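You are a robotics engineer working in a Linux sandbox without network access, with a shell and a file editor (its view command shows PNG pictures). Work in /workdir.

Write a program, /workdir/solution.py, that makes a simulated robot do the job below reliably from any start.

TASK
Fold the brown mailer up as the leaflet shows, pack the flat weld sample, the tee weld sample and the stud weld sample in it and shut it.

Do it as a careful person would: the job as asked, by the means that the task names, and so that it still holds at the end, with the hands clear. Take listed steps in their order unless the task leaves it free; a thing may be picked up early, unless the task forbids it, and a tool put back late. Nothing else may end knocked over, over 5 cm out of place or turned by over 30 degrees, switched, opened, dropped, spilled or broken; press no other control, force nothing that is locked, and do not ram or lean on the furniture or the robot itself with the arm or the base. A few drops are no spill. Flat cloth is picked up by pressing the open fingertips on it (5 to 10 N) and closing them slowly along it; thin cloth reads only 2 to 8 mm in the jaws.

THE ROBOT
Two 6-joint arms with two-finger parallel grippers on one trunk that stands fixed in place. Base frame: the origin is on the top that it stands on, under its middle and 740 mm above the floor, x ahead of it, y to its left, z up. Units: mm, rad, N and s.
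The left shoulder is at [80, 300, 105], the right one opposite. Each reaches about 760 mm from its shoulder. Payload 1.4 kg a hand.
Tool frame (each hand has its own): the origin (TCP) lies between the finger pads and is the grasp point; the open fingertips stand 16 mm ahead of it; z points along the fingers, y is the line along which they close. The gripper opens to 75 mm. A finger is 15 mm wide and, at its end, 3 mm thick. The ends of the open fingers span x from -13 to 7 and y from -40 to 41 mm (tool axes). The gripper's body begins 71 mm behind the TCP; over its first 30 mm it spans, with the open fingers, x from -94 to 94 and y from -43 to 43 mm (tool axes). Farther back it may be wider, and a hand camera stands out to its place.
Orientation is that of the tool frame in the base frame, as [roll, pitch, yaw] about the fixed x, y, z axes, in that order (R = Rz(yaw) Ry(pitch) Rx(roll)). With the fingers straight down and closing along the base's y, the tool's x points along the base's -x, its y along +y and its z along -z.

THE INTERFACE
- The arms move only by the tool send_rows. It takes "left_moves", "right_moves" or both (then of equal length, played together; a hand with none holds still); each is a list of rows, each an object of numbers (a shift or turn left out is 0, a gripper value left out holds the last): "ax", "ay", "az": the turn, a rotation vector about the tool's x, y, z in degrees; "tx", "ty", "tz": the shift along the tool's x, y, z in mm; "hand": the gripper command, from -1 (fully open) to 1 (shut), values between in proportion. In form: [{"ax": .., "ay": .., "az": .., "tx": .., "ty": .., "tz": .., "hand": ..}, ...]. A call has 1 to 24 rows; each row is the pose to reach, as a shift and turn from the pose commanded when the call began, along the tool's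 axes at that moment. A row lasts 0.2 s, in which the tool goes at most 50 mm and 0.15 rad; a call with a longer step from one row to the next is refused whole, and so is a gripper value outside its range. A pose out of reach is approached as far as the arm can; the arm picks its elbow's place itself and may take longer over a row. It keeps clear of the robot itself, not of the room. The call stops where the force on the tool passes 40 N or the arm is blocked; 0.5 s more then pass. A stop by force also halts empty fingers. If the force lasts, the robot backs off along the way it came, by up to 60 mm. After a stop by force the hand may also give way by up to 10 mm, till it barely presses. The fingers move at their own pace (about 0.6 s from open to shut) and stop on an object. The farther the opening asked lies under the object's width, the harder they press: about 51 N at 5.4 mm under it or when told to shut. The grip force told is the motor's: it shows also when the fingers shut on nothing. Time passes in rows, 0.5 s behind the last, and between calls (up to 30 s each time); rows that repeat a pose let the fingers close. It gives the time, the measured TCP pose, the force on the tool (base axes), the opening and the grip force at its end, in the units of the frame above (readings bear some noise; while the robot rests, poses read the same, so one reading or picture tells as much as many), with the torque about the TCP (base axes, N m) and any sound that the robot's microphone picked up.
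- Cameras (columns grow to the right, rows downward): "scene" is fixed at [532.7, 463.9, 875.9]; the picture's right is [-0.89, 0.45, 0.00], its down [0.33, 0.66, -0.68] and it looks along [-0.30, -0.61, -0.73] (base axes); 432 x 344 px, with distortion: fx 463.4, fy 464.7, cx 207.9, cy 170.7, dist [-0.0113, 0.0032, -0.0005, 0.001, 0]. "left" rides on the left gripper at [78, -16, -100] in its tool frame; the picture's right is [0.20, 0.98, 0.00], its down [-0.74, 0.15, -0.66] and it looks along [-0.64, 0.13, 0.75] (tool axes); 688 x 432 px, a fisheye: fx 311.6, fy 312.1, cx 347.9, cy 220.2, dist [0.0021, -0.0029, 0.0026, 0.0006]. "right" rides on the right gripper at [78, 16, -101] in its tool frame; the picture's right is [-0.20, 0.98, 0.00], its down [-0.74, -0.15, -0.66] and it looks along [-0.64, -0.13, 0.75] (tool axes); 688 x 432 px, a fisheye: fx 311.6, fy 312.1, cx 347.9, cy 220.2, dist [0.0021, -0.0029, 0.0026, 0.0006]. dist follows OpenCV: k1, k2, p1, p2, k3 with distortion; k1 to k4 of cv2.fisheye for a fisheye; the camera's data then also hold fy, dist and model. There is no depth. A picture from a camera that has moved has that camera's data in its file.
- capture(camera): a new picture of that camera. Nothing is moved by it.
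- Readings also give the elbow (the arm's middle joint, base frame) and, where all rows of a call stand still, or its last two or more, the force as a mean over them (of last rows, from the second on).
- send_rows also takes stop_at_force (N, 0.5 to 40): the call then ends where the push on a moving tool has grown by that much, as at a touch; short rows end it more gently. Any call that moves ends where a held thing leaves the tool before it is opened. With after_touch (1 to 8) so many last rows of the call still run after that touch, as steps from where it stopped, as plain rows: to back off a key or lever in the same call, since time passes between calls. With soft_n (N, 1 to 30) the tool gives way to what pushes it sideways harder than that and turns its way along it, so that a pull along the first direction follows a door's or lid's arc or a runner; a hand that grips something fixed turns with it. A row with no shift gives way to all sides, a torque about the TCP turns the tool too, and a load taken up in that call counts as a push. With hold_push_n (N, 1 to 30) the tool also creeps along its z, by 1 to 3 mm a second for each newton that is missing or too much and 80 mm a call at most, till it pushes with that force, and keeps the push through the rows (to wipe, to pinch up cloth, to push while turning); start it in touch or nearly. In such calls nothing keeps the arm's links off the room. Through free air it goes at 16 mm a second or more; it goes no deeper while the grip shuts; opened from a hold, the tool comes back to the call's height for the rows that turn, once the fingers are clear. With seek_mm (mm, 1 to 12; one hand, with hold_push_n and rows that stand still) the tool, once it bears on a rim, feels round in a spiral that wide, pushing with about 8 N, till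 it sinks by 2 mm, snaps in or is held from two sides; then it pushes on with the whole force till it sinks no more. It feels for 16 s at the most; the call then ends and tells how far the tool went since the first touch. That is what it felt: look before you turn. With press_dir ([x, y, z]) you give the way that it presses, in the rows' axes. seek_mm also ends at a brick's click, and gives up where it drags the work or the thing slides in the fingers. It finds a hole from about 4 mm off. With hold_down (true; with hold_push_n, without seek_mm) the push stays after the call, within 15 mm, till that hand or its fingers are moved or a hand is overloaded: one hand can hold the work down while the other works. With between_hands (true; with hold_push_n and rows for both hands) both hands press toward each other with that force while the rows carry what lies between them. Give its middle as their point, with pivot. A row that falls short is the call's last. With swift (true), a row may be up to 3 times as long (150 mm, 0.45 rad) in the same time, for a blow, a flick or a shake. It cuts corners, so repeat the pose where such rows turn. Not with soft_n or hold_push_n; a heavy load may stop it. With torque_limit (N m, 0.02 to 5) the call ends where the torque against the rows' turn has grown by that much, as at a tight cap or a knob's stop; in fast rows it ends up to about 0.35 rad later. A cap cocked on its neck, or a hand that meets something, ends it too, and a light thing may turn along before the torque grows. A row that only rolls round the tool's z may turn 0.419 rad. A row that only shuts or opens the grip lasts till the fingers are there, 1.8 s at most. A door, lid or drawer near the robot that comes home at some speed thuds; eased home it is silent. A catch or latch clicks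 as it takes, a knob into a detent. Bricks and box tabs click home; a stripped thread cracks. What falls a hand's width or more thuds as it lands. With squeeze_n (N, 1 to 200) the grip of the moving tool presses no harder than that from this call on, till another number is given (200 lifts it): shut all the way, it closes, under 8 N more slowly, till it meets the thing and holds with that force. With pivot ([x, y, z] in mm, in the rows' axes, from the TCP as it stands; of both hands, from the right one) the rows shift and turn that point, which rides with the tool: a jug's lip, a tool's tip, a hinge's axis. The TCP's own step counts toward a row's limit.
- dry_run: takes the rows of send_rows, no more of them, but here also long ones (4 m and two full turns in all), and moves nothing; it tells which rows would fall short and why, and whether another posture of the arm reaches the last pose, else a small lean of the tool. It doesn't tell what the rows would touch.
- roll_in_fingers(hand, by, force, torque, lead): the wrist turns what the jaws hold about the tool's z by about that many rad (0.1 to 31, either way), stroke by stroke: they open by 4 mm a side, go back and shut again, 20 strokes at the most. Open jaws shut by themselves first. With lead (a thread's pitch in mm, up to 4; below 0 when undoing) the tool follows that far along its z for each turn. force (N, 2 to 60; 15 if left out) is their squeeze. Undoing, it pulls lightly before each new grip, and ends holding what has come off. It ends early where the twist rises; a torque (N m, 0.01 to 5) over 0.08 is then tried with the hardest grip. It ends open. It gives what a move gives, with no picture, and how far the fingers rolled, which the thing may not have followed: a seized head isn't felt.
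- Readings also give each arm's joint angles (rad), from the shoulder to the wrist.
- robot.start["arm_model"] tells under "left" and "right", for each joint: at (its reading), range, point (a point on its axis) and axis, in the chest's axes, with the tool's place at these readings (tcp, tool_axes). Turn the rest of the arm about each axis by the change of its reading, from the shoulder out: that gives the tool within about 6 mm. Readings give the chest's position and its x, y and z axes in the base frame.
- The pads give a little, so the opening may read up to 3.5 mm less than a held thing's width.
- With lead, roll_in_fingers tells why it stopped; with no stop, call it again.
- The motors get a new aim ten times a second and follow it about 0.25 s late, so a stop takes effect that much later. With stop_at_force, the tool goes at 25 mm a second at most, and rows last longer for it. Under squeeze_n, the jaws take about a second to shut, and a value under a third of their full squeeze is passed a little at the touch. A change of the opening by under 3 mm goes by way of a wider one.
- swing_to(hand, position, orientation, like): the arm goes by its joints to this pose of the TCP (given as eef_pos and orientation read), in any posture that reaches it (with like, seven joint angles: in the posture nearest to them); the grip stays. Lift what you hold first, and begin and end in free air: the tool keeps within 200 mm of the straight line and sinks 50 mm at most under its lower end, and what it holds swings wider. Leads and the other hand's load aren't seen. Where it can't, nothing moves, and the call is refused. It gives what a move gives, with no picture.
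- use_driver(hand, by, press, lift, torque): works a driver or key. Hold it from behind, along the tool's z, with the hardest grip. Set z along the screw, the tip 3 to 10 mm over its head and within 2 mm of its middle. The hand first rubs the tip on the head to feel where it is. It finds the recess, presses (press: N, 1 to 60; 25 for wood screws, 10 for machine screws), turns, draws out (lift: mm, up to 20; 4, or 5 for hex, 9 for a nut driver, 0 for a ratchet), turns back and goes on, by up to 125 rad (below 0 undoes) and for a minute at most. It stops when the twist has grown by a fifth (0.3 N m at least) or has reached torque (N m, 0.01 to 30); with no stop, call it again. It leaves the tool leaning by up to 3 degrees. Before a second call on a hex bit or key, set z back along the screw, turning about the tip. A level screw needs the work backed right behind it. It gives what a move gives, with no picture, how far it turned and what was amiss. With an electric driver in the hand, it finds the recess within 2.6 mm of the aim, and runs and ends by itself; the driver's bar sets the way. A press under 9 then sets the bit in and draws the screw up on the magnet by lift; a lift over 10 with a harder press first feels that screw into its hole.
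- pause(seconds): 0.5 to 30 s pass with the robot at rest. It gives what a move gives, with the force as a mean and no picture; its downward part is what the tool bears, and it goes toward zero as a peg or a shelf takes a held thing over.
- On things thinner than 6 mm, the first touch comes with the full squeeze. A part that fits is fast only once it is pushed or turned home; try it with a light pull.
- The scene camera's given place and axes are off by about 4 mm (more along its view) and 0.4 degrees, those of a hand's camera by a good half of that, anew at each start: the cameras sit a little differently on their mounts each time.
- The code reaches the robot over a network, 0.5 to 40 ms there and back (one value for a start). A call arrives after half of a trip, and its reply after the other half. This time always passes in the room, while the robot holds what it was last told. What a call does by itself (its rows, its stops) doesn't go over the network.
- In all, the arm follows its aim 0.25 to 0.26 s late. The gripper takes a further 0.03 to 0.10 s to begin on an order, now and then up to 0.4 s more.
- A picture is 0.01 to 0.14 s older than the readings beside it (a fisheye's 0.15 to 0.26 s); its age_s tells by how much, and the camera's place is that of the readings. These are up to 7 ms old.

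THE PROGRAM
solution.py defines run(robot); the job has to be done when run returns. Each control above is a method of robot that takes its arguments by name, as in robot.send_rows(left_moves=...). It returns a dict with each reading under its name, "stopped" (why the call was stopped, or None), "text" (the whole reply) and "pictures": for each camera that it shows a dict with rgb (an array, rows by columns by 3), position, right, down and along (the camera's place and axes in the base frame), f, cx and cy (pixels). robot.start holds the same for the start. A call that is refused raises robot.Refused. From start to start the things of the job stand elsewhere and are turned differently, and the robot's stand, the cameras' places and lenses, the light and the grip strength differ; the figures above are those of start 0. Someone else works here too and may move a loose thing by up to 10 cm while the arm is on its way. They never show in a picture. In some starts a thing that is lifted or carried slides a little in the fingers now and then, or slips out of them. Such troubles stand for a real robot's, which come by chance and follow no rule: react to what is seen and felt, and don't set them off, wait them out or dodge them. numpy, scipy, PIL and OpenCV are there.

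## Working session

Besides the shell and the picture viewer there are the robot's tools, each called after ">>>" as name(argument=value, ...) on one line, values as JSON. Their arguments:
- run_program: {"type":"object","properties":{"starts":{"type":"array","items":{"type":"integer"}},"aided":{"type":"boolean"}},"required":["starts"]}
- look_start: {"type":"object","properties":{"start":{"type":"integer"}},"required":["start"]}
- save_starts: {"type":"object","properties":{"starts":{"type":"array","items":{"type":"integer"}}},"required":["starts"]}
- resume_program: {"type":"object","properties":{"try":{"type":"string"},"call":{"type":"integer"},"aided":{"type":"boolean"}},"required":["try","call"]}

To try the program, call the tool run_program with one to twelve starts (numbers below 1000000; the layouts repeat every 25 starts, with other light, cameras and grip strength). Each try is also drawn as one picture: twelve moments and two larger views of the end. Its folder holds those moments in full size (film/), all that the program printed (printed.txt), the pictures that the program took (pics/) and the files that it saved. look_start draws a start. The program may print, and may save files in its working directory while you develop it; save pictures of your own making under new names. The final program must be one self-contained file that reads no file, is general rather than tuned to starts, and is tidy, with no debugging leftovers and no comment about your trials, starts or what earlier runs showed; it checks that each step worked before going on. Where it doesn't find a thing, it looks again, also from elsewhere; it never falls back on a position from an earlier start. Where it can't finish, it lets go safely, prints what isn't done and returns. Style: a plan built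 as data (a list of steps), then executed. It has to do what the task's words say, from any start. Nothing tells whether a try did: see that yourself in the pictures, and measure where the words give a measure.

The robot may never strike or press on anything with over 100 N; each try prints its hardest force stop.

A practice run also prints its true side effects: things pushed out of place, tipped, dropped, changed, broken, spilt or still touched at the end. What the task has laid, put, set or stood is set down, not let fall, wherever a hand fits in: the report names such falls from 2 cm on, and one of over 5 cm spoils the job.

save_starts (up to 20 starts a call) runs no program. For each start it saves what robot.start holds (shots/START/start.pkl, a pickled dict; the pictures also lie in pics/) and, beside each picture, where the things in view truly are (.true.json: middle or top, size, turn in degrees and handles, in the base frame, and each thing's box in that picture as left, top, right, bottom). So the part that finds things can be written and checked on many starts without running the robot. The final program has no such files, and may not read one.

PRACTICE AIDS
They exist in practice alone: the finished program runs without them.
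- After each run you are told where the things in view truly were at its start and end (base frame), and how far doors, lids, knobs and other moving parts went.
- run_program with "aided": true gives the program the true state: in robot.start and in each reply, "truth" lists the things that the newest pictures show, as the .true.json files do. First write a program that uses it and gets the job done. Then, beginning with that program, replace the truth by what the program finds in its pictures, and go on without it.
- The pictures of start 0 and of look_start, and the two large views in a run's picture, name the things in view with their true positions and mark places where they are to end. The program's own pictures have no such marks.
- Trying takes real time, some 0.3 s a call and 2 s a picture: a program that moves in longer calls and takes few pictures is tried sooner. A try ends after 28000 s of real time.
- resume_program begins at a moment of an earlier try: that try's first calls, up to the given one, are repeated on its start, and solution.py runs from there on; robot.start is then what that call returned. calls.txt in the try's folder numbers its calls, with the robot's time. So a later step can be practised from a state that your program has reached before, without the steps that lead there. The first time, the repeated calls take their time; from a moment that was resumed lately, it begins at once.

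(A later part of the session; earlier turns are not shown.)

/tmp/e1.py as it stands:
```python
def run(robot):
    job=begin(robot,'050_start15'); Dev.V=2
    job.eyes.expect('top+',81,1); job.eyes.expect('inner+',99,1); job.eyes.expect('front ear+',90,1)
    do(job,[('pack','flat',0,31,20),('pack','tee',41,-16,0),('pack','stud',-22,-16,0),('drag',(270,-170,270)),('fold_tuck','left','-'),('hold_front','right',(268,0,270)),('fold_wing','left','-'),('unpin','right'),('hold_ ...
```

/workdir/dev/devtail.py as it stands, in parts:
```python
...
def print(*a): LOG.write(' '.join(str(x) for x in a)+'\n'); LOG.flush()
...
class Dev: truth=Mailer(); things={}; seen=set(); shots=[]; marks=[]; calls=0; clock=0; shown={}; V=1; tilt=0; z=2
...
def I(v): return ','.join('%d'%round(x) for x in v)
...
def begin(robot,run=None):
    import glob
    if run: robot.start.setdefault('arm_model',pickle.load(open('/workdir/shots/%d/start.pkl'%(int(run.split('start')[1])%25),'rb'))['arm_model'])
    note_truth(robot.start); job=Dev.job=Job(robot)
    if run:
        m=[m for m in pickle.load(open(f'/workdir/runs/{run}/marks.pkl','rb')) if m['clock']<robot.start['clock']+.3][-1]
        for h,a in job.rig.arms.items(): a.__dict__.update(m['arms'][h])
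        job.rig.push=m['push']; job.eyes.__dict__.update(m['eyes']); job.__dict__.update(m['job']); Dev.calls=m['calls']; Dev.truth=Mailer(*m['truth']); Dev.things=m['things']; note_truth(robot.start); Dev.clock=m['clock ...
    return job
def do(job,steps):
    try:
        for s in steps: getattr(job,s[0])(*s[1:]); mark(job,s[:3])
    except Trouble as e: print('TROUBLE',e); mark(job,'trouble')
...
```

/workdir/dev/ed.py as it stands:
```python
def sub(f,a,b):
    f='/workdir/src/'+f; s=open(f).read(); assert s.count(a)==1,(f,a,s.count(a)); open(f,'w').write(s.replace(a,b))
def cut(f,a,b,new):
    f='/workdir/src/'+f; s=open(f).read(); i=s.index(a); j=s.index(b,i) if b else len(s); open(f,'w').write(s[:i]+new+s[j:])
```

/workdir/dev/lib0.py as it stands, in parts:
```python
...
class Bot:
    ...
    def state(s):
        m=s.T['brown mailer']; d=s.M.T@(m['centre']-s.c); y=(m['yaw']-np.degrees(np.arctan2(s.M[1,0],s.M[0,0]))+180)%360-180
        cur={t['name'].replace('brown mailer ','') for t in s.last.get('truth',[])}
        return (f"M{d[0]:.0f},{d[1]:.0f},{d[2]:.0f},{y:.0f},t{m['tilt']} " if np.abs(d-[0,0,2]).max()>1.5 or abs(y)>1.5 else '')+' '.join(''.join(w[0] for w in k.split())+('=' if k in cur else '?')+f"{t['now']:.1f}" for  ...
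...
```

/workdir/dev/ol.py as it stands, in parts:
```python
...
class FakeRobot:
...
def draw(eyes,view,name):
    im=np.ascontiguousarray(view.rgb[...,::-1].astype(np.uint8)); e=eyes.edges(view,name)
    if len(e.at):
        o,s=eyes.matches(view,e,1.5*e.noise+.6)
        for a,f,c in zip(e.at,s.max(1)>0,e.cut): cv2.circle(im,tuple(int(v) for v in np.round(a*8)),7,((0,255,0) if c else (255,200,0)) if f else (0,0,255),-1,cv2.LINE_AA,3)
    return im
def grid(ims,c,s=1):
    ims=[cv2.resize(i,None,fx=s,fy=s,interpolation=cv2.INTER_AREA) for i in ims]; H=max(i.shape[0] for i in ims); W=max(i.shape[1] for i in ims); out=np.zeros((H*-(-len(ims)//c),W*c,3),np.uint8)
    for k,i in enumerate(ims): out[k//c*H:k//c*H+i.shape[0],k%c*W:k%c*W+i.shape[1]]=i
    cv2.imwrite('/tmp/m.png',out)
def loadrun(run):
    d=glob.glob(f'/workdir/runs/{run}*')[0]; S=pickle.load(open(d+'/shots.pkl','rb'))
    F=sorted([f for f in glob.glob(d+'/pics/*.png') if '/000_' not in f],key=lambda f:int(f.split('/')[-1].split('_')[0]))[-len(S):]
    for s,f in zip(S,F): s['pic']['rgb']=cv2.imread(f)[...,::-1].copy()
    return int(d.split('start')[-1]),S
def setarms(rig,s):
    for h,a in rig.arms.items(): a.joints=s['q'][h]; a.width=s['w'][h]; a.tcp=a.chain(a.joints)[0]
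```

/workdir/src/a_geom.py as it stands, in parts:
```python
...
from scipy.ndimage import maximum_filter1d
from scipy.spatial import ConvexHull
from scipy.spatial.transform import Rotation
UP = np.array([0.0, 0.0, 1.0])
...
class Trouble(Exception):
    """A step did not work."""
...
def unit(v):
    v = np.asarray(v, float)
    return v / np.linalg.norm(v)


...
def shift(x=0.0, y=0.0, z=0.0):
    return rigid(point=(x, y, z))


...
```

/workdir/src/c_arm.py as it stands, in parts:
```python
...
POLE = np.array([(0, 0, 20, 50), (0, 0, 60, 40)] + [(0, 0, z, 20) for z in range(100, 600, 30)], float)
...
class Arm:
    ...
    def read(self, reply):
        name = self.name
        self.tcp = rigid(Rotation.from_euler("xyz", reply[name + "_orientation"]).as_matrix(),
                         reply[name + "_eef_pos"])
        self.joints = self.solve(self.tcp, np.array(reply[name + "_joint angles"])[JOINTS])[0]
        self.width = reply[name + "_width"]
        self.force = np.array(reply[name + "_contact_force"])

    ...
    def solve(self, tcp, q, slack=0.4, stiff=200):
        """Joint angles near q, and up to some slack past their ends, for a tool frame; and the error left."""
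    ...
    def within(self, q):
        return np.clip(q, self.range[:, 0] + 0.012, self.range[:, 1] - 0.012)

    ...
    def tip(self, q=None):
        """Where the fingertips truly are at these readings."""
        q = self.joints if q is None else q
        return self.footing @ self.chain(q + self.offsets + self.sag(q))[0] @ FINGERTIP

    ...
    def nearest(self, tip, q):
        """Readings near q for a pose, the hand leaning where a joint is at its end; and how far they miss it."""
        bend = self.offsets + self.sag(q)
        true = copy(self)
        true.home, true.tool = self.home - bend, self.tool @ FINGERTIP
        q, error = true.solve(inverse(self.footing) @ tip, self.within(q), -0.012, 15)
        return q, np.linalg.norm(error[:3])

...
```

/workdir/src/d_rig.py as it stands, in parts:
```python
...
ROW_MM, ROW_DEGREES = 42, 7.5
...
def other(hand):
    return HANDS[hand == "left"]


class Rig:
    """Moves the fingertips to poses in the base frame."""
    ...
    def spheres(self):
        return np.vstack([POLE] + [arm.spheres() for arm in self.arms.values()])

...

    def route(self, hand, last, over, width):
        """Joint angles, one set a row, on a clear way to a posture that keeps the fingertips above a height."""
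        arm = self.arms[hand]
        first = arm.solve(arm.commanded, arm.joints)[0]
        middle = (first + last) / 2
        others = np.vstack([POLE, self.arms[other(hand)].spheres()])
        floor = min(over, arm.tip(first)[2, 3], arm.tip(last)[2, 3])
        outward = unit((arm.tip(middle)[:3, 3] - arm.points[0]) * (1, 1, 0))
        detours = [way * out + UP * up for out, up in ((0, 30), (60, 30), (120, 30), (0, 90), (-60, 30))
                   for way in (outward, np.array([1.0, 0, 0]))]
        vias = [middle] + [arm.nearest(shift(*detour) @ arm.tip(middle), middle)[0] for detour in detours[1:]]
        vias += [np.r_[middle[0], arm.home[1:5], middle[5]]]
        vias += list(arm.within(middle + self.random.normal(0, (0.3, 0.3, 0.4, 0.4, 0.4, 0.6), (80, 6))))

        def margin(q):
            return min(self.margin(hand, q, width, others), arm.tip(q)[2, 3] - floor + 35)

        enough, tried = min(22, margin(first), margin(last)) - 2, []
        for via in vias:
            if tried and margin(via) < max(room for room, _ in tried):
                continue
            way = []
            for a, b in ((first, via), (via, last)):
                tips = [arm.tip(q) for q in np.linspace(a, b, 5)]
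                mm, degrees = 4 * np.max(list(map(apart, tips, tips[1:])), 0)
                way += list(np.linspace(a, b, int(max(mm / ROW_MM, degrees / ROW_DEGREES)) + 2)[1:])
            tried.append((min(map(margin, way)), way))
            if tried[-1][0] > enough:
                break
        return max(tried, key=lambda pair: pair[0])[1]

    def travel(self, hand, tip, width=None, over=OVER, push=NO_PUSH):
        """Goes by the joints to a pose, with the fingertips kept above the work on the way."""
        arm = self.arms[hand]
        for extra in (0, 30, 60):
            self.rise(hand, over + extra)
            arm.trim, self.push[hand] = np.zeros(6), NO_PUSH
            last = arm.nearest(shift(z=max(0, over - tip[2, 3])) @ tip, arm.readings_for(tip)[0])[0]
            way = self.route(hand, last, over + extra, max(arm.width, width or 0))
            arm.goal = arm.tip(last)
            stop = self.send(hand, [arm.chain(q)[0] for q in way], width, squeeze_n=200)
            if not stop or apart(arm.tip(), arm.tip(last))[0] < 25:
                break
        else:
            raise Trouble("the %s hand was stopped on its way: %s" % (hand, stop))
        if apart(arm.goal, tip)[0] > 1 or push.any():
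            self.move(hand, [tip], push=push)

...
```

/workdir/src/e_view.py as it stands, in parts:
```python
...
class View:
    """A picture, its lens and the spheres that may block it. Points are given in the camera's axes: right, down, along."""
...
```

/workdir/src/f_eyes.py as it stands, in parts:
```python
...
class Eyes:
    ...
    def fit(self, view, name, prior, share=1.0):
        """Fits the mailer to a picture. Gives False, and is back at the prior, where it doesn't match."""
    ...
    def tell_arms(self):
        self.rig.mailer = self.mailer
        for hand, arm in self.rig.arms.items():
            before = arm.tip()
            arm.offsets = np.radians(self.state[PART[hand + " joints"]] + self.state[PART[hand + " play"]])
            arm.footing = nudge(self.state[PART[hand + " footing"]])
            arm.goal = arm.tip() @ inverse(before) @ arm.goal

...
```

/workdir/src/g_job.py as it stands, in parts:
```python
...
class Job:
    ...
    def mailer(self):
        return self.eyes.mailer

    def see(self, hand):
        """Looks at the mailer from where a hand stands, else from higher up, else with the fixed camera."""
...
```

```bash
cd /workdir; python3 - <<'E'
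exec(open('dev/ed.py').read())
sub('a_geom.py','from scipy.spatial import ConvexHull','from scipy.sparse.csgraph import dijkstra\nfrom scipy.spatial import ConvexHull')
cut('d_rig.py','    def route(self','    def travel(','''    def route(self, hand, last, over, width):
        """Joint angles, one set a row, on a clear way to a posture that keeps the fingertips above a height."""
        arm = self.arms[hand]
        first = arm.solve(arm.commanded, arm.joints)[0]
        others = np.vstack([POLE, self.arms[other(hand)].spheres()])
        floor = min(over, arm.tip(first)[2, 3], arm.tip(last)[2, 3])

        def margin(q):
            return min(self.margin(hand, q, width, others), arm.tip(q)[2, 3] - floor + 35)

        def rows(a, b):
            tips = [arm.tip(q) for q in np.linspace(a, b, 5)]
            mm, degrees = 4 * np.max(list(map(apart, tips, tips[1:])), 0)
            return list(np.linspace(a, b, int(max(mm / ROW_MM, degrees / ROW_DEGREES)) + 2)[1:])

        enough = min(24, margin(first), margin(last)) - 2
        if all(margin(q) > enough for q in rows(first, last)):
            return rows(first, last)
        along = np.linspace(first, last, 5)
        vias = [arm.nearest(shift(*(unit((arm.tip(q)[:3, 3] - arm.points[0]) * (1, 1, 0)) * out + up * UP))
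                            @ arm.tip(q), q)[0] for q in along for out, up in ((-120, 30), (-60, 30), (0, 60), (80, 40))]
        vias += list(arm.within(np.repeat(along, 20, 0) + self.random.normal(0, (0.25, 0.3, 0.35, 0.3, 0.3, 0.3), (100, 6))))
        for enough in enough - np.array([0, 8, 16]):
            nodes = np.array([first, last] + [q for q in vias if margin(q) > enough + 3])
            lengths = np.linalg.norm((nodes[:, None] - nodes) * (1, 1, 1, 0.5, 0.5, 0.3), axis=2) ** 1.2 + 0.1
            clear = set()
            for _ in range(150):
                before, way = dijkstra(lengths, indices=1, return_predecessors=True)[1], [0]
                while before[way[-1]] >= 0:
                    way.append(before[way[-1]])
                if way[-1] != 1:
                    break
                for a, b in zip(way, way[1:]):
                    if (a, b) not in clear and not all(margin(q) > enough for q in rows(nodes[a], nodes[b])):
                        lengths[a, b] = lengths[b, a] = 0
                        break
                    clear.add((a, b))
                else:
                    return [q for a, b in zip(way, way[1:]) for q in rows(nodes[a], nodes[b])]
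        raise Trouble("there is no clear way for the %s hand" % hand)

''')
s=open('dev/devtail.py').read()
s+='''
import time
_route=Rig.route
def route(s,hand,last,over,width):
    t=time.process_time(); w=_route(s,hand,last,over,width); t=time.process_time()-t
    o=np.vstack([POLE,s.arms[other(hand)].spheres()]); m=min(s.margin(hand,q,width,o) for q in w)
    if t>1.5 or m<8: print('# route',hand[0],len(w),'rows margin %d, %.1fs'%(m,t))
    return w
Rig.route=route
'''
open('dev/devtail.py','w').write(s)
E
dev/mk2 < /tmp/e1.py; time dev/fake2 15 050 533
```

```text
550 ('pack', 'flat', 0) t=941 pics=3 {'gap': 133, 'pole': 113, 'table': 31, 'short': 0}
564 ('pack', 'tee', 41) t=963 pics=6 {'gap': 152, 'pole': 144, 'table': 36, 'short': 0}
580 ('pack', 'stud', -22) t=993 pics=9 {'gap': 110, 'pole': 136, 'table': 35, 'short': 0}
590 ('drag', (270, -170, 270)) t=1009 pics=10 {'gap': 123, 'pole': 120, 'table': 72, 'short': 0}
# route r 13 rows margin 6, 0.2s
601 ('fold_tuck', 'left', '-') t=1043 pics=12 {'gap': 145, 'pole': 159, 'table': 59, 'short': 0}
609 ('hold_front', 'right', (268, 0, 270)) t=1060 pics=13 {'gap': 173, 'pole': 135, 'table': 65, 'short': 0}
618 ('fold_wing', 'left', '-') t=1087 pics=15 {'gap': 42, 'pole': 211, 'table': 73, 'short': 0}
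621 ('unpin', 'right') t=1090 pics=15 {'gap': 75, 'pole': 135, 'table': 67, 'short': 0}
# route l 28 rows margin 5, 0.3s
631 ('hold_front', 'left', (268, 0, 270)) t=1108 pics=16 {'gap': 111, 'pole': 103, 'table': 65, 'short': 0}
640 ('fold_wing', 'right', '+') t=1135 pics=18 {'gap': 43, 'pole': 210, 'table': 73, 'short': 0}
643 ('unpin', 'left') t=1138 pics=18 {'gap': 75, 'pole': 137, 'table': 67, 'short': 0}
# route r 27 rows margin 4, 0.4s
654 ('drag', (240, 0, 290)) t=1156 pics=19 {'gap': 111, 'pole': 80, 'table': 72, 'short': 0}
666 ('shut', 'right', '+') t=1192 pics=21 {'gap': 167, 'pole': 88, 'table': 62, 'short': 0}
real	0m3.699s
user	0m3.789s
sys	0m0.044s
```

```bash
cd /workdir; cat > /tmp/e2.py <<'E'
_r2=Rig.route
def route(s,hand,last,over,width):
    w=_r2(s,hand,last,over,width); o=np.vstack([POLE,s.arms[other(hand)].spheres()]); a=s.arms[hand]
    print('#',hand,s.mailer.place,[(I(a.tip(q)[:3,3]),int(s.margin(hand,q,width,o))) for q in w[::2]+w[-1:]]); return w
Rig.route=route
def run(robot):
    job=begin(robot,'050_start15'); Dev.V=2
    do(job,[('pack','flat',0,31,20)])
E
dev/mk2 < /tmp/e2.py; dev/fake2 15 050 533; sed -n 546,552p runs/051_start15/calls.txt | cut -c1-200; dev/mont 3 1 runs/051_start15/film/0[7-9]* runs/051_start15/film/1*; ls runs/051_start15/film
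```

```text
# right [0. 0. 0.] [('264,-89,132', 65), ('284,-123,134', 65), ('301,-165,135', 65), ('314,-213,135', 65), ('324,-267,137', 65), ('329,-324,140', 65), ('329,-324,140', 65)]
# left [0. 0. 0.] [('340,352,139', 65), ('352,415,133', 65), ('349,483,120', 64), ('329,552,102', 64), ('313,585,90', 64)]
# left [0. 0. 0.] [('343,556,100', 64), ('391,488,101', 64), ('423,413,102', 65), ('437,333,102', 65), ('432,253,102', 65), ('410,177,102', 65), ('373,108,102', 65), ('321,50,101', 64), ('259,6,100', 64), ('259,6,100', 64)]
550 ('pack', 'flat', 0) t=941 pics=3 {'gap': 133, 'pole': 113, 'table': 31, 'short': 0}
546 931.4 s send_rows
547 932.5 s send_rows
548 939.3 s send_rows
549 940.4 s send_rows
550 941.1 s send_rows
551 942.1 s pause
552 942.1 s capture
00_903s.png
01_903s.png
02_903s.png
03_903s.png
04_903s.png
05_903s.png
06_945s.png
07_945s.png
08_945s.png
09_945s.png
10_945s.png
11_945s.png
```

```bash
cd /workdir; sed -i 's/def look(s,cam,\*a,\*\*k): r.pics+=1; Dev.truth=s.mailer; return True/def look(s,cam,*a,**k): r.pics+=1; Dev.truth=s.mailer; s.tell_arms(); return True/' dev/fake2; sed -i "s/note_truth(robot.start); Dev.clock=m\['clock'\]; changes()/note_truth(robot.start); Dev.clock=m['clock']; changes(); job.rig.mailer=job.mailer/" dev/devtail.py
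cat runs/051_start15/solution.py /tmp/e2.py > solution.py; dev/fake2 15 050 533 | tail -2;  dev/mk2 < /tmp/e2.py; dev/fake2 15 050 533 | tail -2; dev/mk2 < /tmp/e1.py; time dev/fake2 15 050 533
```

```text
# left [259.3   6.4 271.4] [('333,574,110', 64), ('371,546,132', 64), ('406,512,157', 65), ('436,472,183', 65), ('460,425,211', 65), ('477,375,240', 65), ('484,321,271', 65), ('482,267,302', 65), ('470,214,334', 65), ('453,152,287', 65), ('420,98,239', 45), ('375,53,191', -5), ('320,22,144', -4), ('259,6,100', 43), ('259,6,100', 43)]
551 ('pack', 'flat', 0) t=943 pics=3 {'gap': 133, 'pole': 113, 'table': 31, 'short': 0}
# left [259.3   6.4 271.4] [('331,552,108', 64), ('353,485,122', 64), ('357,420,132', 65), ('346,343,135', 65), ('315,281,133', 65), ('301,226,132', 37), ('274,176,132', 19), ('249,102,151', 49), ('240,47,142', 63), ('259,6,100', 43), ('259,6,100', 43)]
550 ('pack', 'flat', 0) t=941 pics=3 {'gap': 133, 'pole': 113, 'table': 31, 'short': 0}
# route l 19 rows margin 18, 2.0s
550 ('pack', 'flat', 0) t=941 pics=3 {'gap': 133, 'pole': 113, 'table': 31, 'short': 0}
564 ('pack', 'tee', 41) t=965 pics=6 {'gap': 162, 'pole': 125, 'table': 36, 'short': 0}
580 ('pack', 'stud', -22) t=998 pics=9 {'gap': 110, 'pole': 130, 'table': 35, 'short': 0}
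590 ('drag', (270, -170, 270)) t=1014 pics=10 {'gap': 123, 'pole': 120, 'table': 72, 'short': 0}
# route r 14 rows margin 6, 0.2s
601 ('fold_tuck', 'left', '-') t=1048 pics=12 {'gap': 145, 'pole': 159, 'table': 59, 'short': 0}
# route r 15 rows margin 5, 0.2s
609 ('hold_front', 'right', (268, 0, 270)) t=1065 pics=13 {'gap': 173, 'pole': 135, 'table': 65, 'short': 0}
618 ('fold_wing', 'left', '-') t=1092 pics=15 {'gap': 42, 'pole': 211, 'table': 73, 'short': 0}
621 ('unpin', 'right') t=1095 pics=15 {'gap': 75, 'pole': 135, 'table': 67, 'short': 0}
# route l 27 rows margin 5, 0.3s
631 ('hold_front', 'left', (268, 0, 270)) t=1113 pics=16 {'gap': 111, 'pole': 92, 'table': 65, 'short': 0}
640 ('fold_wing', 'right', '+') t=1140 pics=18 {'gap': 43, 'pole': 210, 'table': 73, 'short': 0}
643 ('unpin', 'left') t=1143 pics=18 {'gap': 75, 'pole': 137, 'table': 67, 'short': 0}
# route r 30 rows margin 5, 0.6s
654 ('drag', (240, 0, 290)) t=1162 pics=19 {'gap': 111, 'pole': 93, 'table': 72, 'short': 0}
666 ('shut', 'right', '+') t=1197 pics=21 {'gap': 167, 'pole': 88, 'table': 62, 'short': 0}
real	0m8.413s
user	0m8.598s
sys	0m0.020s
```

```bash
cd /workdir; python3 - <<'E'
exec(open('dev/ed.py').read())
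sub('d_rig.py','''        def margin(q):
            return min(self.margin(hand, q, width, others), arm.tip(q)[2, 3] - floor + 35)
''','''        ends = [(q, self.margin(hand, q, width, others) - 2) for q in (first, last)]

        def margin(q):
            wanted = min(22, *(room + 30 * np.abs(q - end)[:3].max() for end, room in ends))
            return min(self.margin(hand, q, width, others), arm.tip(q)[2, 3] - floor + 35) - wanted
''')
sub('d_rig.py','''        enough = min(24, margin(first), margin(last)) - 2
        if all(margin(q) > enough for''','''        if all(margin(q) > 0 for''')
sub('d_rig.py','for enough in enough - np.array([0, 8, 16]):','for enough in (0, -8, -16):')
E
dev/mk2 < /tmp/e1.py; time dev/fake2 15 050 533 | grep -E "#|TROU"
```

```text
# route l 19 rows margin 18, 2.1s
# route r 14 rows margin 6, 0.1s
# route r 15 rows margin 5, 0.2s
# route l 27 rows margin 5, 0.4s
# route r 31 rows margin 5, 0.4s
real	0m8.242s
user	0m8.421s
sys	0m0.024s
```

>>> resume_program(try="050_start15", call=533, aided=true)

```text
start 15: the program ran to its end; ended at 1163 s after 150 calls; force stops 0; side effects: post box front is still touched; picture: runs/052_start15/film.png
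truly, at the start (base frame, mm): brown mailer middle [292.0, 229.0, 2.0], turned 105.0 degrees; flat weld sample middle [313.0, 585.0, 9.0], turned 17.0 degrees; brown mailer inside top [288.0, 228.0, 3.0], turned 105.0 degrees; tee weld sample middle [203.0, 625.0, 9.0], turned -74.0 degrees; stud weld sample middle [-4.0, 506.0, 11.0], turned -16.0 degrees; brown mailer front wall middle [371.0, 251.0, 2.0], turned to 0.0 degrees (shut 90.0, open 0.0); brown mailer right front ear middle [342.0, 354.0, 2.0], turned to -0.0 degrees (shut 90.0, open 0.0); brown mailer right outer wall middle [261.0, 344.0, 2.0], turned to -0.0 degrees (shut 90.0, open 0.0); brown mailer left front ear middle [398.0, 147.0, 2.0], turned to -0.0 degrees (shut 90.0, open 0.0); brown mailer right wall top middle [252.0, 377.0, 2.0], turned to -0.0 degrees (shut 90.0, open 0.0); brown mailer right inner wall middle [243.0, 408.0, 2.0], turned to -0.0 degrees (shut 90.0, open 0.0); brown mailer left outer wall middle [324.0, 114.0, 2.0], turned to -0.0 degrees (shut 90.0, open 0.0); brown mailer back wall middle [213.0, 207.0, 2.0], turned to -0.0 degrees (shut 90.0, open 0.0); brown mailer right back ear middle [186.0, 312.0, 2.0], turned to 0.0 degrees (shut 90.0, open 0.0); brown mailer left wall top middle [333.0, 82.0, 2.0], turned to -0.0 degrees (shut 90.0, open 0.0); brown mailer left back ear middle [243.0, 104.0, 2.0], turned to 0.0 degrees (shut 90.0, open 0.0)
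truly, at the end (base frame, mm): brown mailer middle [264.0, -16.0, 1.0], turned -94.0 degrees; flat weld sample middle [291.0, -20.0, 12.0], turned -91.0 degrees; brown mailer inside top [268.0, -16.0, 3.0], turned -94.0 degrees; tee weld sample middle [250.0, 23.0, 12.0], turned 178.0 degrees; stud weld sample middle [247.0, -43.0, 13.0], turned 86.0 degrees; brown mailer right front ear middle [229.0, -99.0, 30.0], turned to 89.5 degrees (shut 90.0, open 0.0); brown mailer front wall middle [213.0, -12.0, 32.0], turned to 90.7 degrees (shut 90.0, open 0.0); brown mailer right wall top middle [258.0, -101.0, 63.0], turned to 83.1 degrees (shut 90.0, open 0.0); brown mailer right inner wall middle [258.0, -97.0, 34.0], turned to 96.2 degrees (shut 90.0, open 0.0); brown mailer right outer wall middle [257.0, -104.0, 32.0], turned to 89.6 degrees (shut 90.0, open 0.0); brown mailer right back ear middle [291.0, -103.0, 33.0], turned to 89.8 degrees (shut 90.0, open 0.0); brown mailer left lid wing middle [329.0, 77.0, 112.0], turned to 21.1 degrees (shut 90.0, open 0.0); brown mailer back wall middle [319.0, -20.0, 32.0], turned to 82.3 degrees (shut 90.0, open 0.0); brown mailer lid middle [329.0, -21.0, 112.0], turned to 1.2 degrees (shut 90.0, open 0.0); brown mailer right lid wing middle [321.0, -120.0, 112.0], turned to 0.9 degrees (shut 90.0, open 0.0); brown mailer left inner wall middle [270.0, 65.0, 34.0], turned to 98.3 degrees (shut 90.0, open 0.0)
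truly, parts that move: brown mailer front wall turns from 90 (shut) to 0 (open) degrees: 0 at the start, 0 to 90.7 on the way, 90.7 at the end; brown mailer right front ear turns from 90 (shut) to 0 (open) degrees: -0 at the start, -0 to 89.5 on the way, 89.5 at the end; brown mailer right outer wall turns from 90 (shut) to 0 (open) degrees: -0 at the start, -0 to 89.6 on the way, 89.6 at the end; brown mailer left front ear turns from 90 (shut) to 0 (open) degrees: -0 at the start, -0 to 89.4 on the way, 89.4 at the end; brown mailer right wall top turns from 90 (shut) to 0 (open) degrees: -0 at the start, -0 to 83.3 on the way, 83.1 at the end; brown mailer right inner wall turns from 90 (shut) to 0 (open) degrees: -0 at the start, -0 to 98.7 on the way, 96.2 at the end; brown mailer left outer wall turns from 90 (shut) to 0 (open) degrees: -0 at the start, -0 to 89.6 on the way, 89.6 at the end; brown mailer back wall turns from 90 (shut) to 0 (open) degrees: -0 at the start, -0 to 82.4 on the way, 82.3 at the end
```

```bash
cd /workdir; dev/s 150
```

```text
--- 052_start15
534 r 84,-9,130 e -2,5,-1 F 0,1,-3 w0.0 
535 r 333,67,140 e -4,-2,0 F -2,-4,-3 w0.0 
536 l -576,51,90 e -5,-2,5 F 6,-5,-4 w64.0 
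537 l -576,51,74 e -2,-6,5 F -5,3,3 w64.0 
539 look l FAILED 319/374 d -3,-3,1 
540 l -576,51,32 e -3,-5,5 F -1,1,2 w64.0 
541 l -576,51,32 e -2,-2,2 F 4,-4,-1 w64.0 
542 l -576,51,32 e -1,1,1 F 0,-1,2 w64.0 
543 l -576,51,4 e 0,0,1 F -1,1,2 w64.0 
544 l -576,51,4 e -1,-1,1 F 2,-1,0 w29.7 
545 l -576,52,24 e -2,1,-2 F -2,1,-7 w29.7 flat:316,587,24/17/t0 
546 l -576,52,32 e -3,3,-3 F -1,0,-6 w29.7 flat:318,589,31/17/t1 
547 l -576,52,100 e -9,1,2 F 4,-2,-5 w29.7 flat:318,594,105/18/t1 
# route l 19 rows margin 17, 2.7s
548 l 3,-3,100 e -7,-11,0 F -6,-1,-7 w29.7 flat@-1,-16,105/3/t17 
549 l 3,-3,92 e -7,-4,4 F 2,1,0 w29.7 flat@-1,-10,101/3/t19 
551 look l 211/251 d -2,-2,1 
552 l 3,-4,91 e -2,0,0 F -7,-3,-6 w29.7 flat@3,-6,97/2/t20 
553 l 3,-4,91 e 1,1,0 F -8,-3,-7 w29.7 flat@6,-4,97/2/t20 
554 l 2,24,21 e -1,2,2 F 1,-1,-2 w29.7 flat@4,24,30/1/t20 
555 l 2,24,21 e 0,1,0 F 0,0,0 w29.7 
556 l 1,27,12 e 2,-2,2 F -1,-2,14 w29.7 t2z5 flat@7,23,22/1/t20 
557 l -11,23,12 e 9,1,2 F -1,0,11 w37.6 M265,-2,-93 top+=83 inner+=96 flat@2,26,12/4/t0 
558 l -9,-6,92 e 5,2,-5 F 1,1,-3 w38.0 
560 look l 256/309 d -2,-2,2 top+:80/83 
== 560 ('pack', 'flat', 0) t=952
561 l -626,-86,90 e -5,-6,7 F 6,-2,-2 w43.9 
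562 l -626,-86,74 e 0,-8,7 F -1,1,1 w43.9 
564 look l FAILED 256/309 d -2,-2,2 top+:80/83 
565 l -626,-86,32 e -3,-7,8 F 1,-1,2 w43.9 
566 l -626,-86,32 e -1,-2,2 F 1,-1,2 w43.9 
567 l -626,-86,32 e 0,0,0 F 0,0,2 w43.9 
568 l -626,-86,4 e -1,0,0 F 0,0,2 w43.9 
569 l -626,-86,4 e -2,1,-1 F 2,-1,3 w9.6 
570 l -627,-86,24 e -3,2,-5 F -1,0,-5 w9.6 tee:205,628,24/-74/t0 
571 l -627,-86,32 e -3,3,-5 F -1,0,-4 w9.6 tee:206,628,31/-74/t0 
572 l -627,-86,100 e -9,-1,1 F -1,0,-3 w9.6 tee:205,634,105/-73/t1 
573 l -29,-19,100 e -7,0,7 F -1,-1,0 w9.6 tee@-42,-19,115/-87/t1 
574 l -29,-19,92 e -7,-2,6 F 0,1,1 w9.6 tee@-42,-20,107/-87/t1 
576 look l 252/299 d -2,-2,1 top+:80/83 
577 l -28,-19,92 e -2,0,1 F -4,-2,-1 w9.6 tee@-38,-18,101/-88/t0 
578 l -30,-19,17 e -1,0,0 F -1,0,2 w9.6 tee@-39,-18,26/-88/t0 
579 l -30,-19,7 e -1,0,0 F 0,0,2 w9.6 tee@-39,-18,16/-88/t0 
580 l -30,-19,7 e -3,-1,-1 F 4,2,1 w18.5 tee@-39,-18,12/-88/t0 
581 l -30,-19,92 e 2,1,-4 F 0,2,-3 w18.5 
583 look l 216/261 d -2,-2,1 top+:81/83 
== 583 ('pack', 'tee', 41) t=984
585 l -493,-295,90 e -3,-2,7 F 2,1,0 w47.5 
586 l -493,-295,74 e -2,-2,8 F 0,0,2 w47.5 
588 look l FAILED 216/261 d -2,-2,1 top+:81/83 
589 l -493,-295,32 e -3,-2,6 F 0,0,3 w47.5 
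590 l -493,-295,32 e -1,-1,1 F -3,-2,1 w47.5 
591 l -493,-295,4 e 3,1,3 F -1,-1,7 w47.5 
592 l -493,-295,4 e 1,0,1 F 4,3,2 w11.9 stud:-8,502,11/-16/t0 
593 l -489,-299,24 e -3,-1,-1 F -1,0,-4 w11.9 stud:-14,502,28/-15/t1 
594 l -489,-299,32 e -3,-2,-2 F -1,1,-4 w11.9 stud:-15,502,35/-15/t1 
595 l -489,-299,100 e -7,-7,2 F -1,1,-4 w11.9 stud:-19,508,107/-15/t1 
597 l 24,-17,100 e -1,-1,4 F -3,-2,-1 w11.9 stud@27,-18,112/-177/t2 
598 l 24,-17,92 e -6,-1,4 F 1,1,0 w11.9 stud@23,-18,104/-178/t1 
600 look l FAILED 102/326 d -2,-2,1 top+:81/83 
601 l 24,-17,100 e -3,-1,2 F -6,-4,-4 w11.9 stud@26,-17,110/-178/t1 
602 l 24,-17,142 e 5,4,1 F -8,-4,-5 w11.9 stud@35,-11,152/-178/t5 
604 look l 220/272 d -3,1,0 top+:80/83 
605 l 24,-17,142 e 8,4,-1 F -10,-5,-8 w11.9 stud@38,-11,150/-178/t4 
606 l 24,-17,142 e 8,4,-1 F -1,-1,-4 w11.9 
607 l 24,-17,142 e 9,5,-1 F -9,-6,-8 w11.9 
608 l 22,-19,17 e -20,-11,7 F -1,0,0 w11.9 stud@7,-29,32/-180/t4 
609 l 22,-19,17 e -13,-6,3 F -8,-5,-1 w11.9 stud@12,-25,29/-180/t3 
610 l 22,-19,17 e 0,2,-1 F -7,-4,-1 w11.9 stud@27,-18,25/-180/t0 
611 l 22,-19,17 e 2,2,-1 F -2,0,0 w11.9 
612 l 22,-19,7 e 3,2,3 F 2,1,9 w11.9 stud@28,-17,20/-180/t1 
613 l 21,-16,7 e 2,1,2 F -7,-3,6 w21.1 M262,-3,-94 stud@28,-15,13/-180/t0 
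614 l 21,-16,92 e 7,4,-5 F 0,-1,-3 w21.1 
616 look l FAILED 106/328 d 0,2,1 top+:80/83 
617 l 21,-16,142 e 4,3,1 F -4,-2,-3 w21.1 
619 look l 260/321 d -2,1,0 top+:80/83 
== 619 ('pack', 'stud', -22) t=1035
620 l -330,44,140 e -5,-5,5 F -1,2,2 w21.1 
621 r 24,-54,90 e -5,-1,2 F 0,0,1 w59.4 
623 look r FAILED 72/319 d -2,1,0 top+:80/83 
624 r 24,-54,140 e -5,0,0 F 7,-4,-2 w59.4 
626 look r 281/326 d 0,1,-1 top+:80/83 
627 r 23,-55,40 e 2,-2,3 F 1,-1,1 w41.6 
628 r 23,-53,40 e 1,0,2 F 5,-2,-1 w3.0 M260,-3,-95 
629 r 23,-50,40 e 1,-1,2 F 7,-4,0 w3.0 
630 r 23,-50,40 e 1,-1,2 F 4,-3,1 w2.6 
631 r 29,-53,40 e -4,1,1 F -7,0,6 w2.6 M271,-166,-90 
632 r 29,-53,40 e 0,-1,-1 F -4,2,0 w49.8 
633 r 29,-53,90 e -4,3,-2 F -1,0,-1 w49.8 
== 633 ('drag', (270, -170, 270)) t=1061
634 r 29,-53,130 e -4,3,-1 F 2,-2,-3 w49.8 
635 r 158,58,140 e -1,-3,1 F 0,-4,-4 w49.8 
636 l -113,86,208 e -6,-1,-2 F -1,-2,2 w50.2 
638 look l 35/38 d -3,0,0 top+:80/83 
639 l -85,76,203 e -6,-3,1 F -1,-1,2 w50.2 
640 l -85,76,203 e -1,0,-1 F -3,-1,2 w50.2 
641 l -54,75,196 e -1,-1,-1 F -5,-6,-2 w50.2 
642 l -54,75,196 e -1,0,0 F -1,0,2 w2.0 
643 l -54,56,137 e -2,-6,3 F -2,-5,4 w2.3 M274,-164,-92 lid=-5 tuck=126 
645 l -55,46,171 e -1,-3,1 F 2,0,0 w2.0 M275,-167,-90 lid=-2 tuck=79 
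646 l -55,46,171 e -2,-1,3 F 1,0,-5 w30.0 tuck=76 
647 l -124,32,176 e -2,3,10 F 4,2,0 w30.0 
649 look l 245/307 d -1,2,0 top+:80/83 top-:86/81 
== 649 ('fold_tuck', 'left', '-') t=1100
650 l -491,54,140 e -5,2,3 F 0,-4,-4 w30.0 
# route r 15 rows margin 6, 0.2s
651 r 47,-53,90 e 1,-4,3 F 1,0,2 w60.1 
653 look r FAILED 242/311 d -1,2,0 top+:80/83 top-:86/81 
654 r 47,-53,140 e -4,4,-1 F 1,-2,-2 w60.1 
656 look r 285/329 d -1,1,0 front:87/90 top+:80/83 top-:86/81 
657 r 47,-55,40 e 1,-3,3 F 1,0,2 w41.9 
658 r 48,-52,40 e 0,0,1 F 3,-3,-1 w3.0 M273,-167,-91 
659 r 48,-49,40 e 0,-2,1 F 1,-5,0 w3.0 
660 r 48,-49,40 e 0,-2,1 F -2,0,1 w2.6 
661 r 43,-52,40 e 3,-1,1 F 8,-3,0 w2.6 M268,-5,-90 
662 r 46,-53,41 e 0,0,-1 F -1,0,14 w2.6 
== 662 ('hold_front', 'right', (268, 0, 270)) t=1125
663 l -151,99,130 e -7,-4,2 F -1,-1,2 w36.0 
664 l -151,99,129 e -6,-2,3 F 0,0,2 w36.0 
666 look l FAILED 115/278 d 0,2,1 front:87/90 top+:80/83 top-:86/81 inner-:102/98 
667 l -151,99,178 e -6,2,-1 F -2,1,-2 w36.0 
669 look l 192/239 d -2,1,0 front:87/90 top+:80/83 top-:86/81 inner-:101/98 
670 l -151,99,179 e -2,-2,0 F -3,6,2 w36.0 
671 l -151,99,179 e 0,-1,0 F 1,-6,-1 w36.0 
672 l -129,66,105 e 4,-3,28 F -16,0,11 w36.3 M265,-16,-95 front=91 lid=4 wing-=20 
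673 l -115,52,107 e 1,-4,5 F -3,4,1 w36.0 lid=1 
674 l -94,47,108 e 0,-4,3 F -1,1,0 w36.0 
675 l -71,55,107 e -1,-3,2 F -1,-3,0 w22.4 lid=5 
677 l -107,51,108 e 0,-1,1 F 2,-5,0 w36.0 lid=1 
678 l -155,53,144 e 1,5,2 F 2,-3,0 w36.0 
680 look l FAILED 62/262 d 2,12,4 front:87/91 top+:80/83 wing-:86/21 top-:86/81 inner-:101/98 
681 l -155,53,194 e -4,2,3 F 0,1,-2 w36.0 
683 look l FAILED 97/151 d 2,12,4 front:87/91 top+:80/83 wing-:86/21 top-:86/81 inner-:101/98 
TROUBLE the mailer isn't where it was
== 683 trouble t=1163
```

```bash
cd /workdir
cat > /tmp/s3.py <<'E'
exec(open('/workdir/dev/ol.py').read())
st,S=loadrun('052'); job=Job(FakeRobot(st)); e=job.eyes; rig=job.rig; ims=[]
for s in S:
    if s['call'] not in (600,616,623,653,666,638): continue
    setarms(rig,s); e.state,e.doubt=[x.copy() for x in s['prior']]; e.tell_arms(); v=View(s['pic'],rig.spheres()); cam=s['cam']
    ims.append(draw(e,v,cam)); R=[]
    for k in range(3):
        e.state,e.doubt=[x.copy() for x in s['prior']]; ok=e.fit(v,cam,e.state.copy()); R.append(ok)
    print(s['call'],R,{k:'%d/%d'%v for k,v in e.support.items() if v[1]>5})
grid(ims,3,.75)
E
python3 /tmp/s3.py
```

```text
600 [False, False, False] {'front': '51/57', 'back': '34/34', 'lid': '27/33', 'tuck': '17/24', 'wing+': '15/19', 'back ear+': '11/12', 'front ear+': '4/12', 'outer+': '6/15', 'inner+': '24/35', 'wing-': '8/19', 'back ear-': '10/13', 'inner-': '9/11'}
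616 [False, False, False] {'front': '42/55', 'back': '31/34', 'lid': '16/33', 'tuck': '15/26', 'wing+': '0/20', 'back ear+': '14/18', 'front ear+': '14/25', 'outer+': '14/20', 'top+': '7/8', 'inner+': '25/43', 'wing-': '5/13'}
623 [False, False, False] {'front': '46/62', 'back': '7/7', 'lid': '26/27', 'tuck': '13/19', 'wing+': '15/26', 'back ear+': '3/6', 'outer+': '22/35', 'top+': '21/22', 'inner+': '18/19', 'front ear-': '12/15', 'top-': '12/12', 'inner-': '13/16'}
638 [True, True, True] {'tuck': '12/14', 'wing+': '11/12', 'wing-': '11/11'}
653 [False, False, False] {'front': '62/70', 'lid': '20/22', 'tuck': '27/28', 'wing+': '31/41', 'back ear+': '11/29', 'front ear+': '8/13', 'outer+': '34/35', 'top+': '19/22', 'inner+': '9/9', 'front ear-': '9/21', 'top-': '13/14', 'inner-': '13/13'}
666 [True, True, True] {'front': '12/12', 'back': '37/37', 'tuck': '6/8', 'back ear+': '10/10', 'wing-': '12/15', 'back ear-': '17/30', 'front ear-': '9/19', 'outer-': '42/43', 'top-': '11/18', 'inner-': '20/33'}
```

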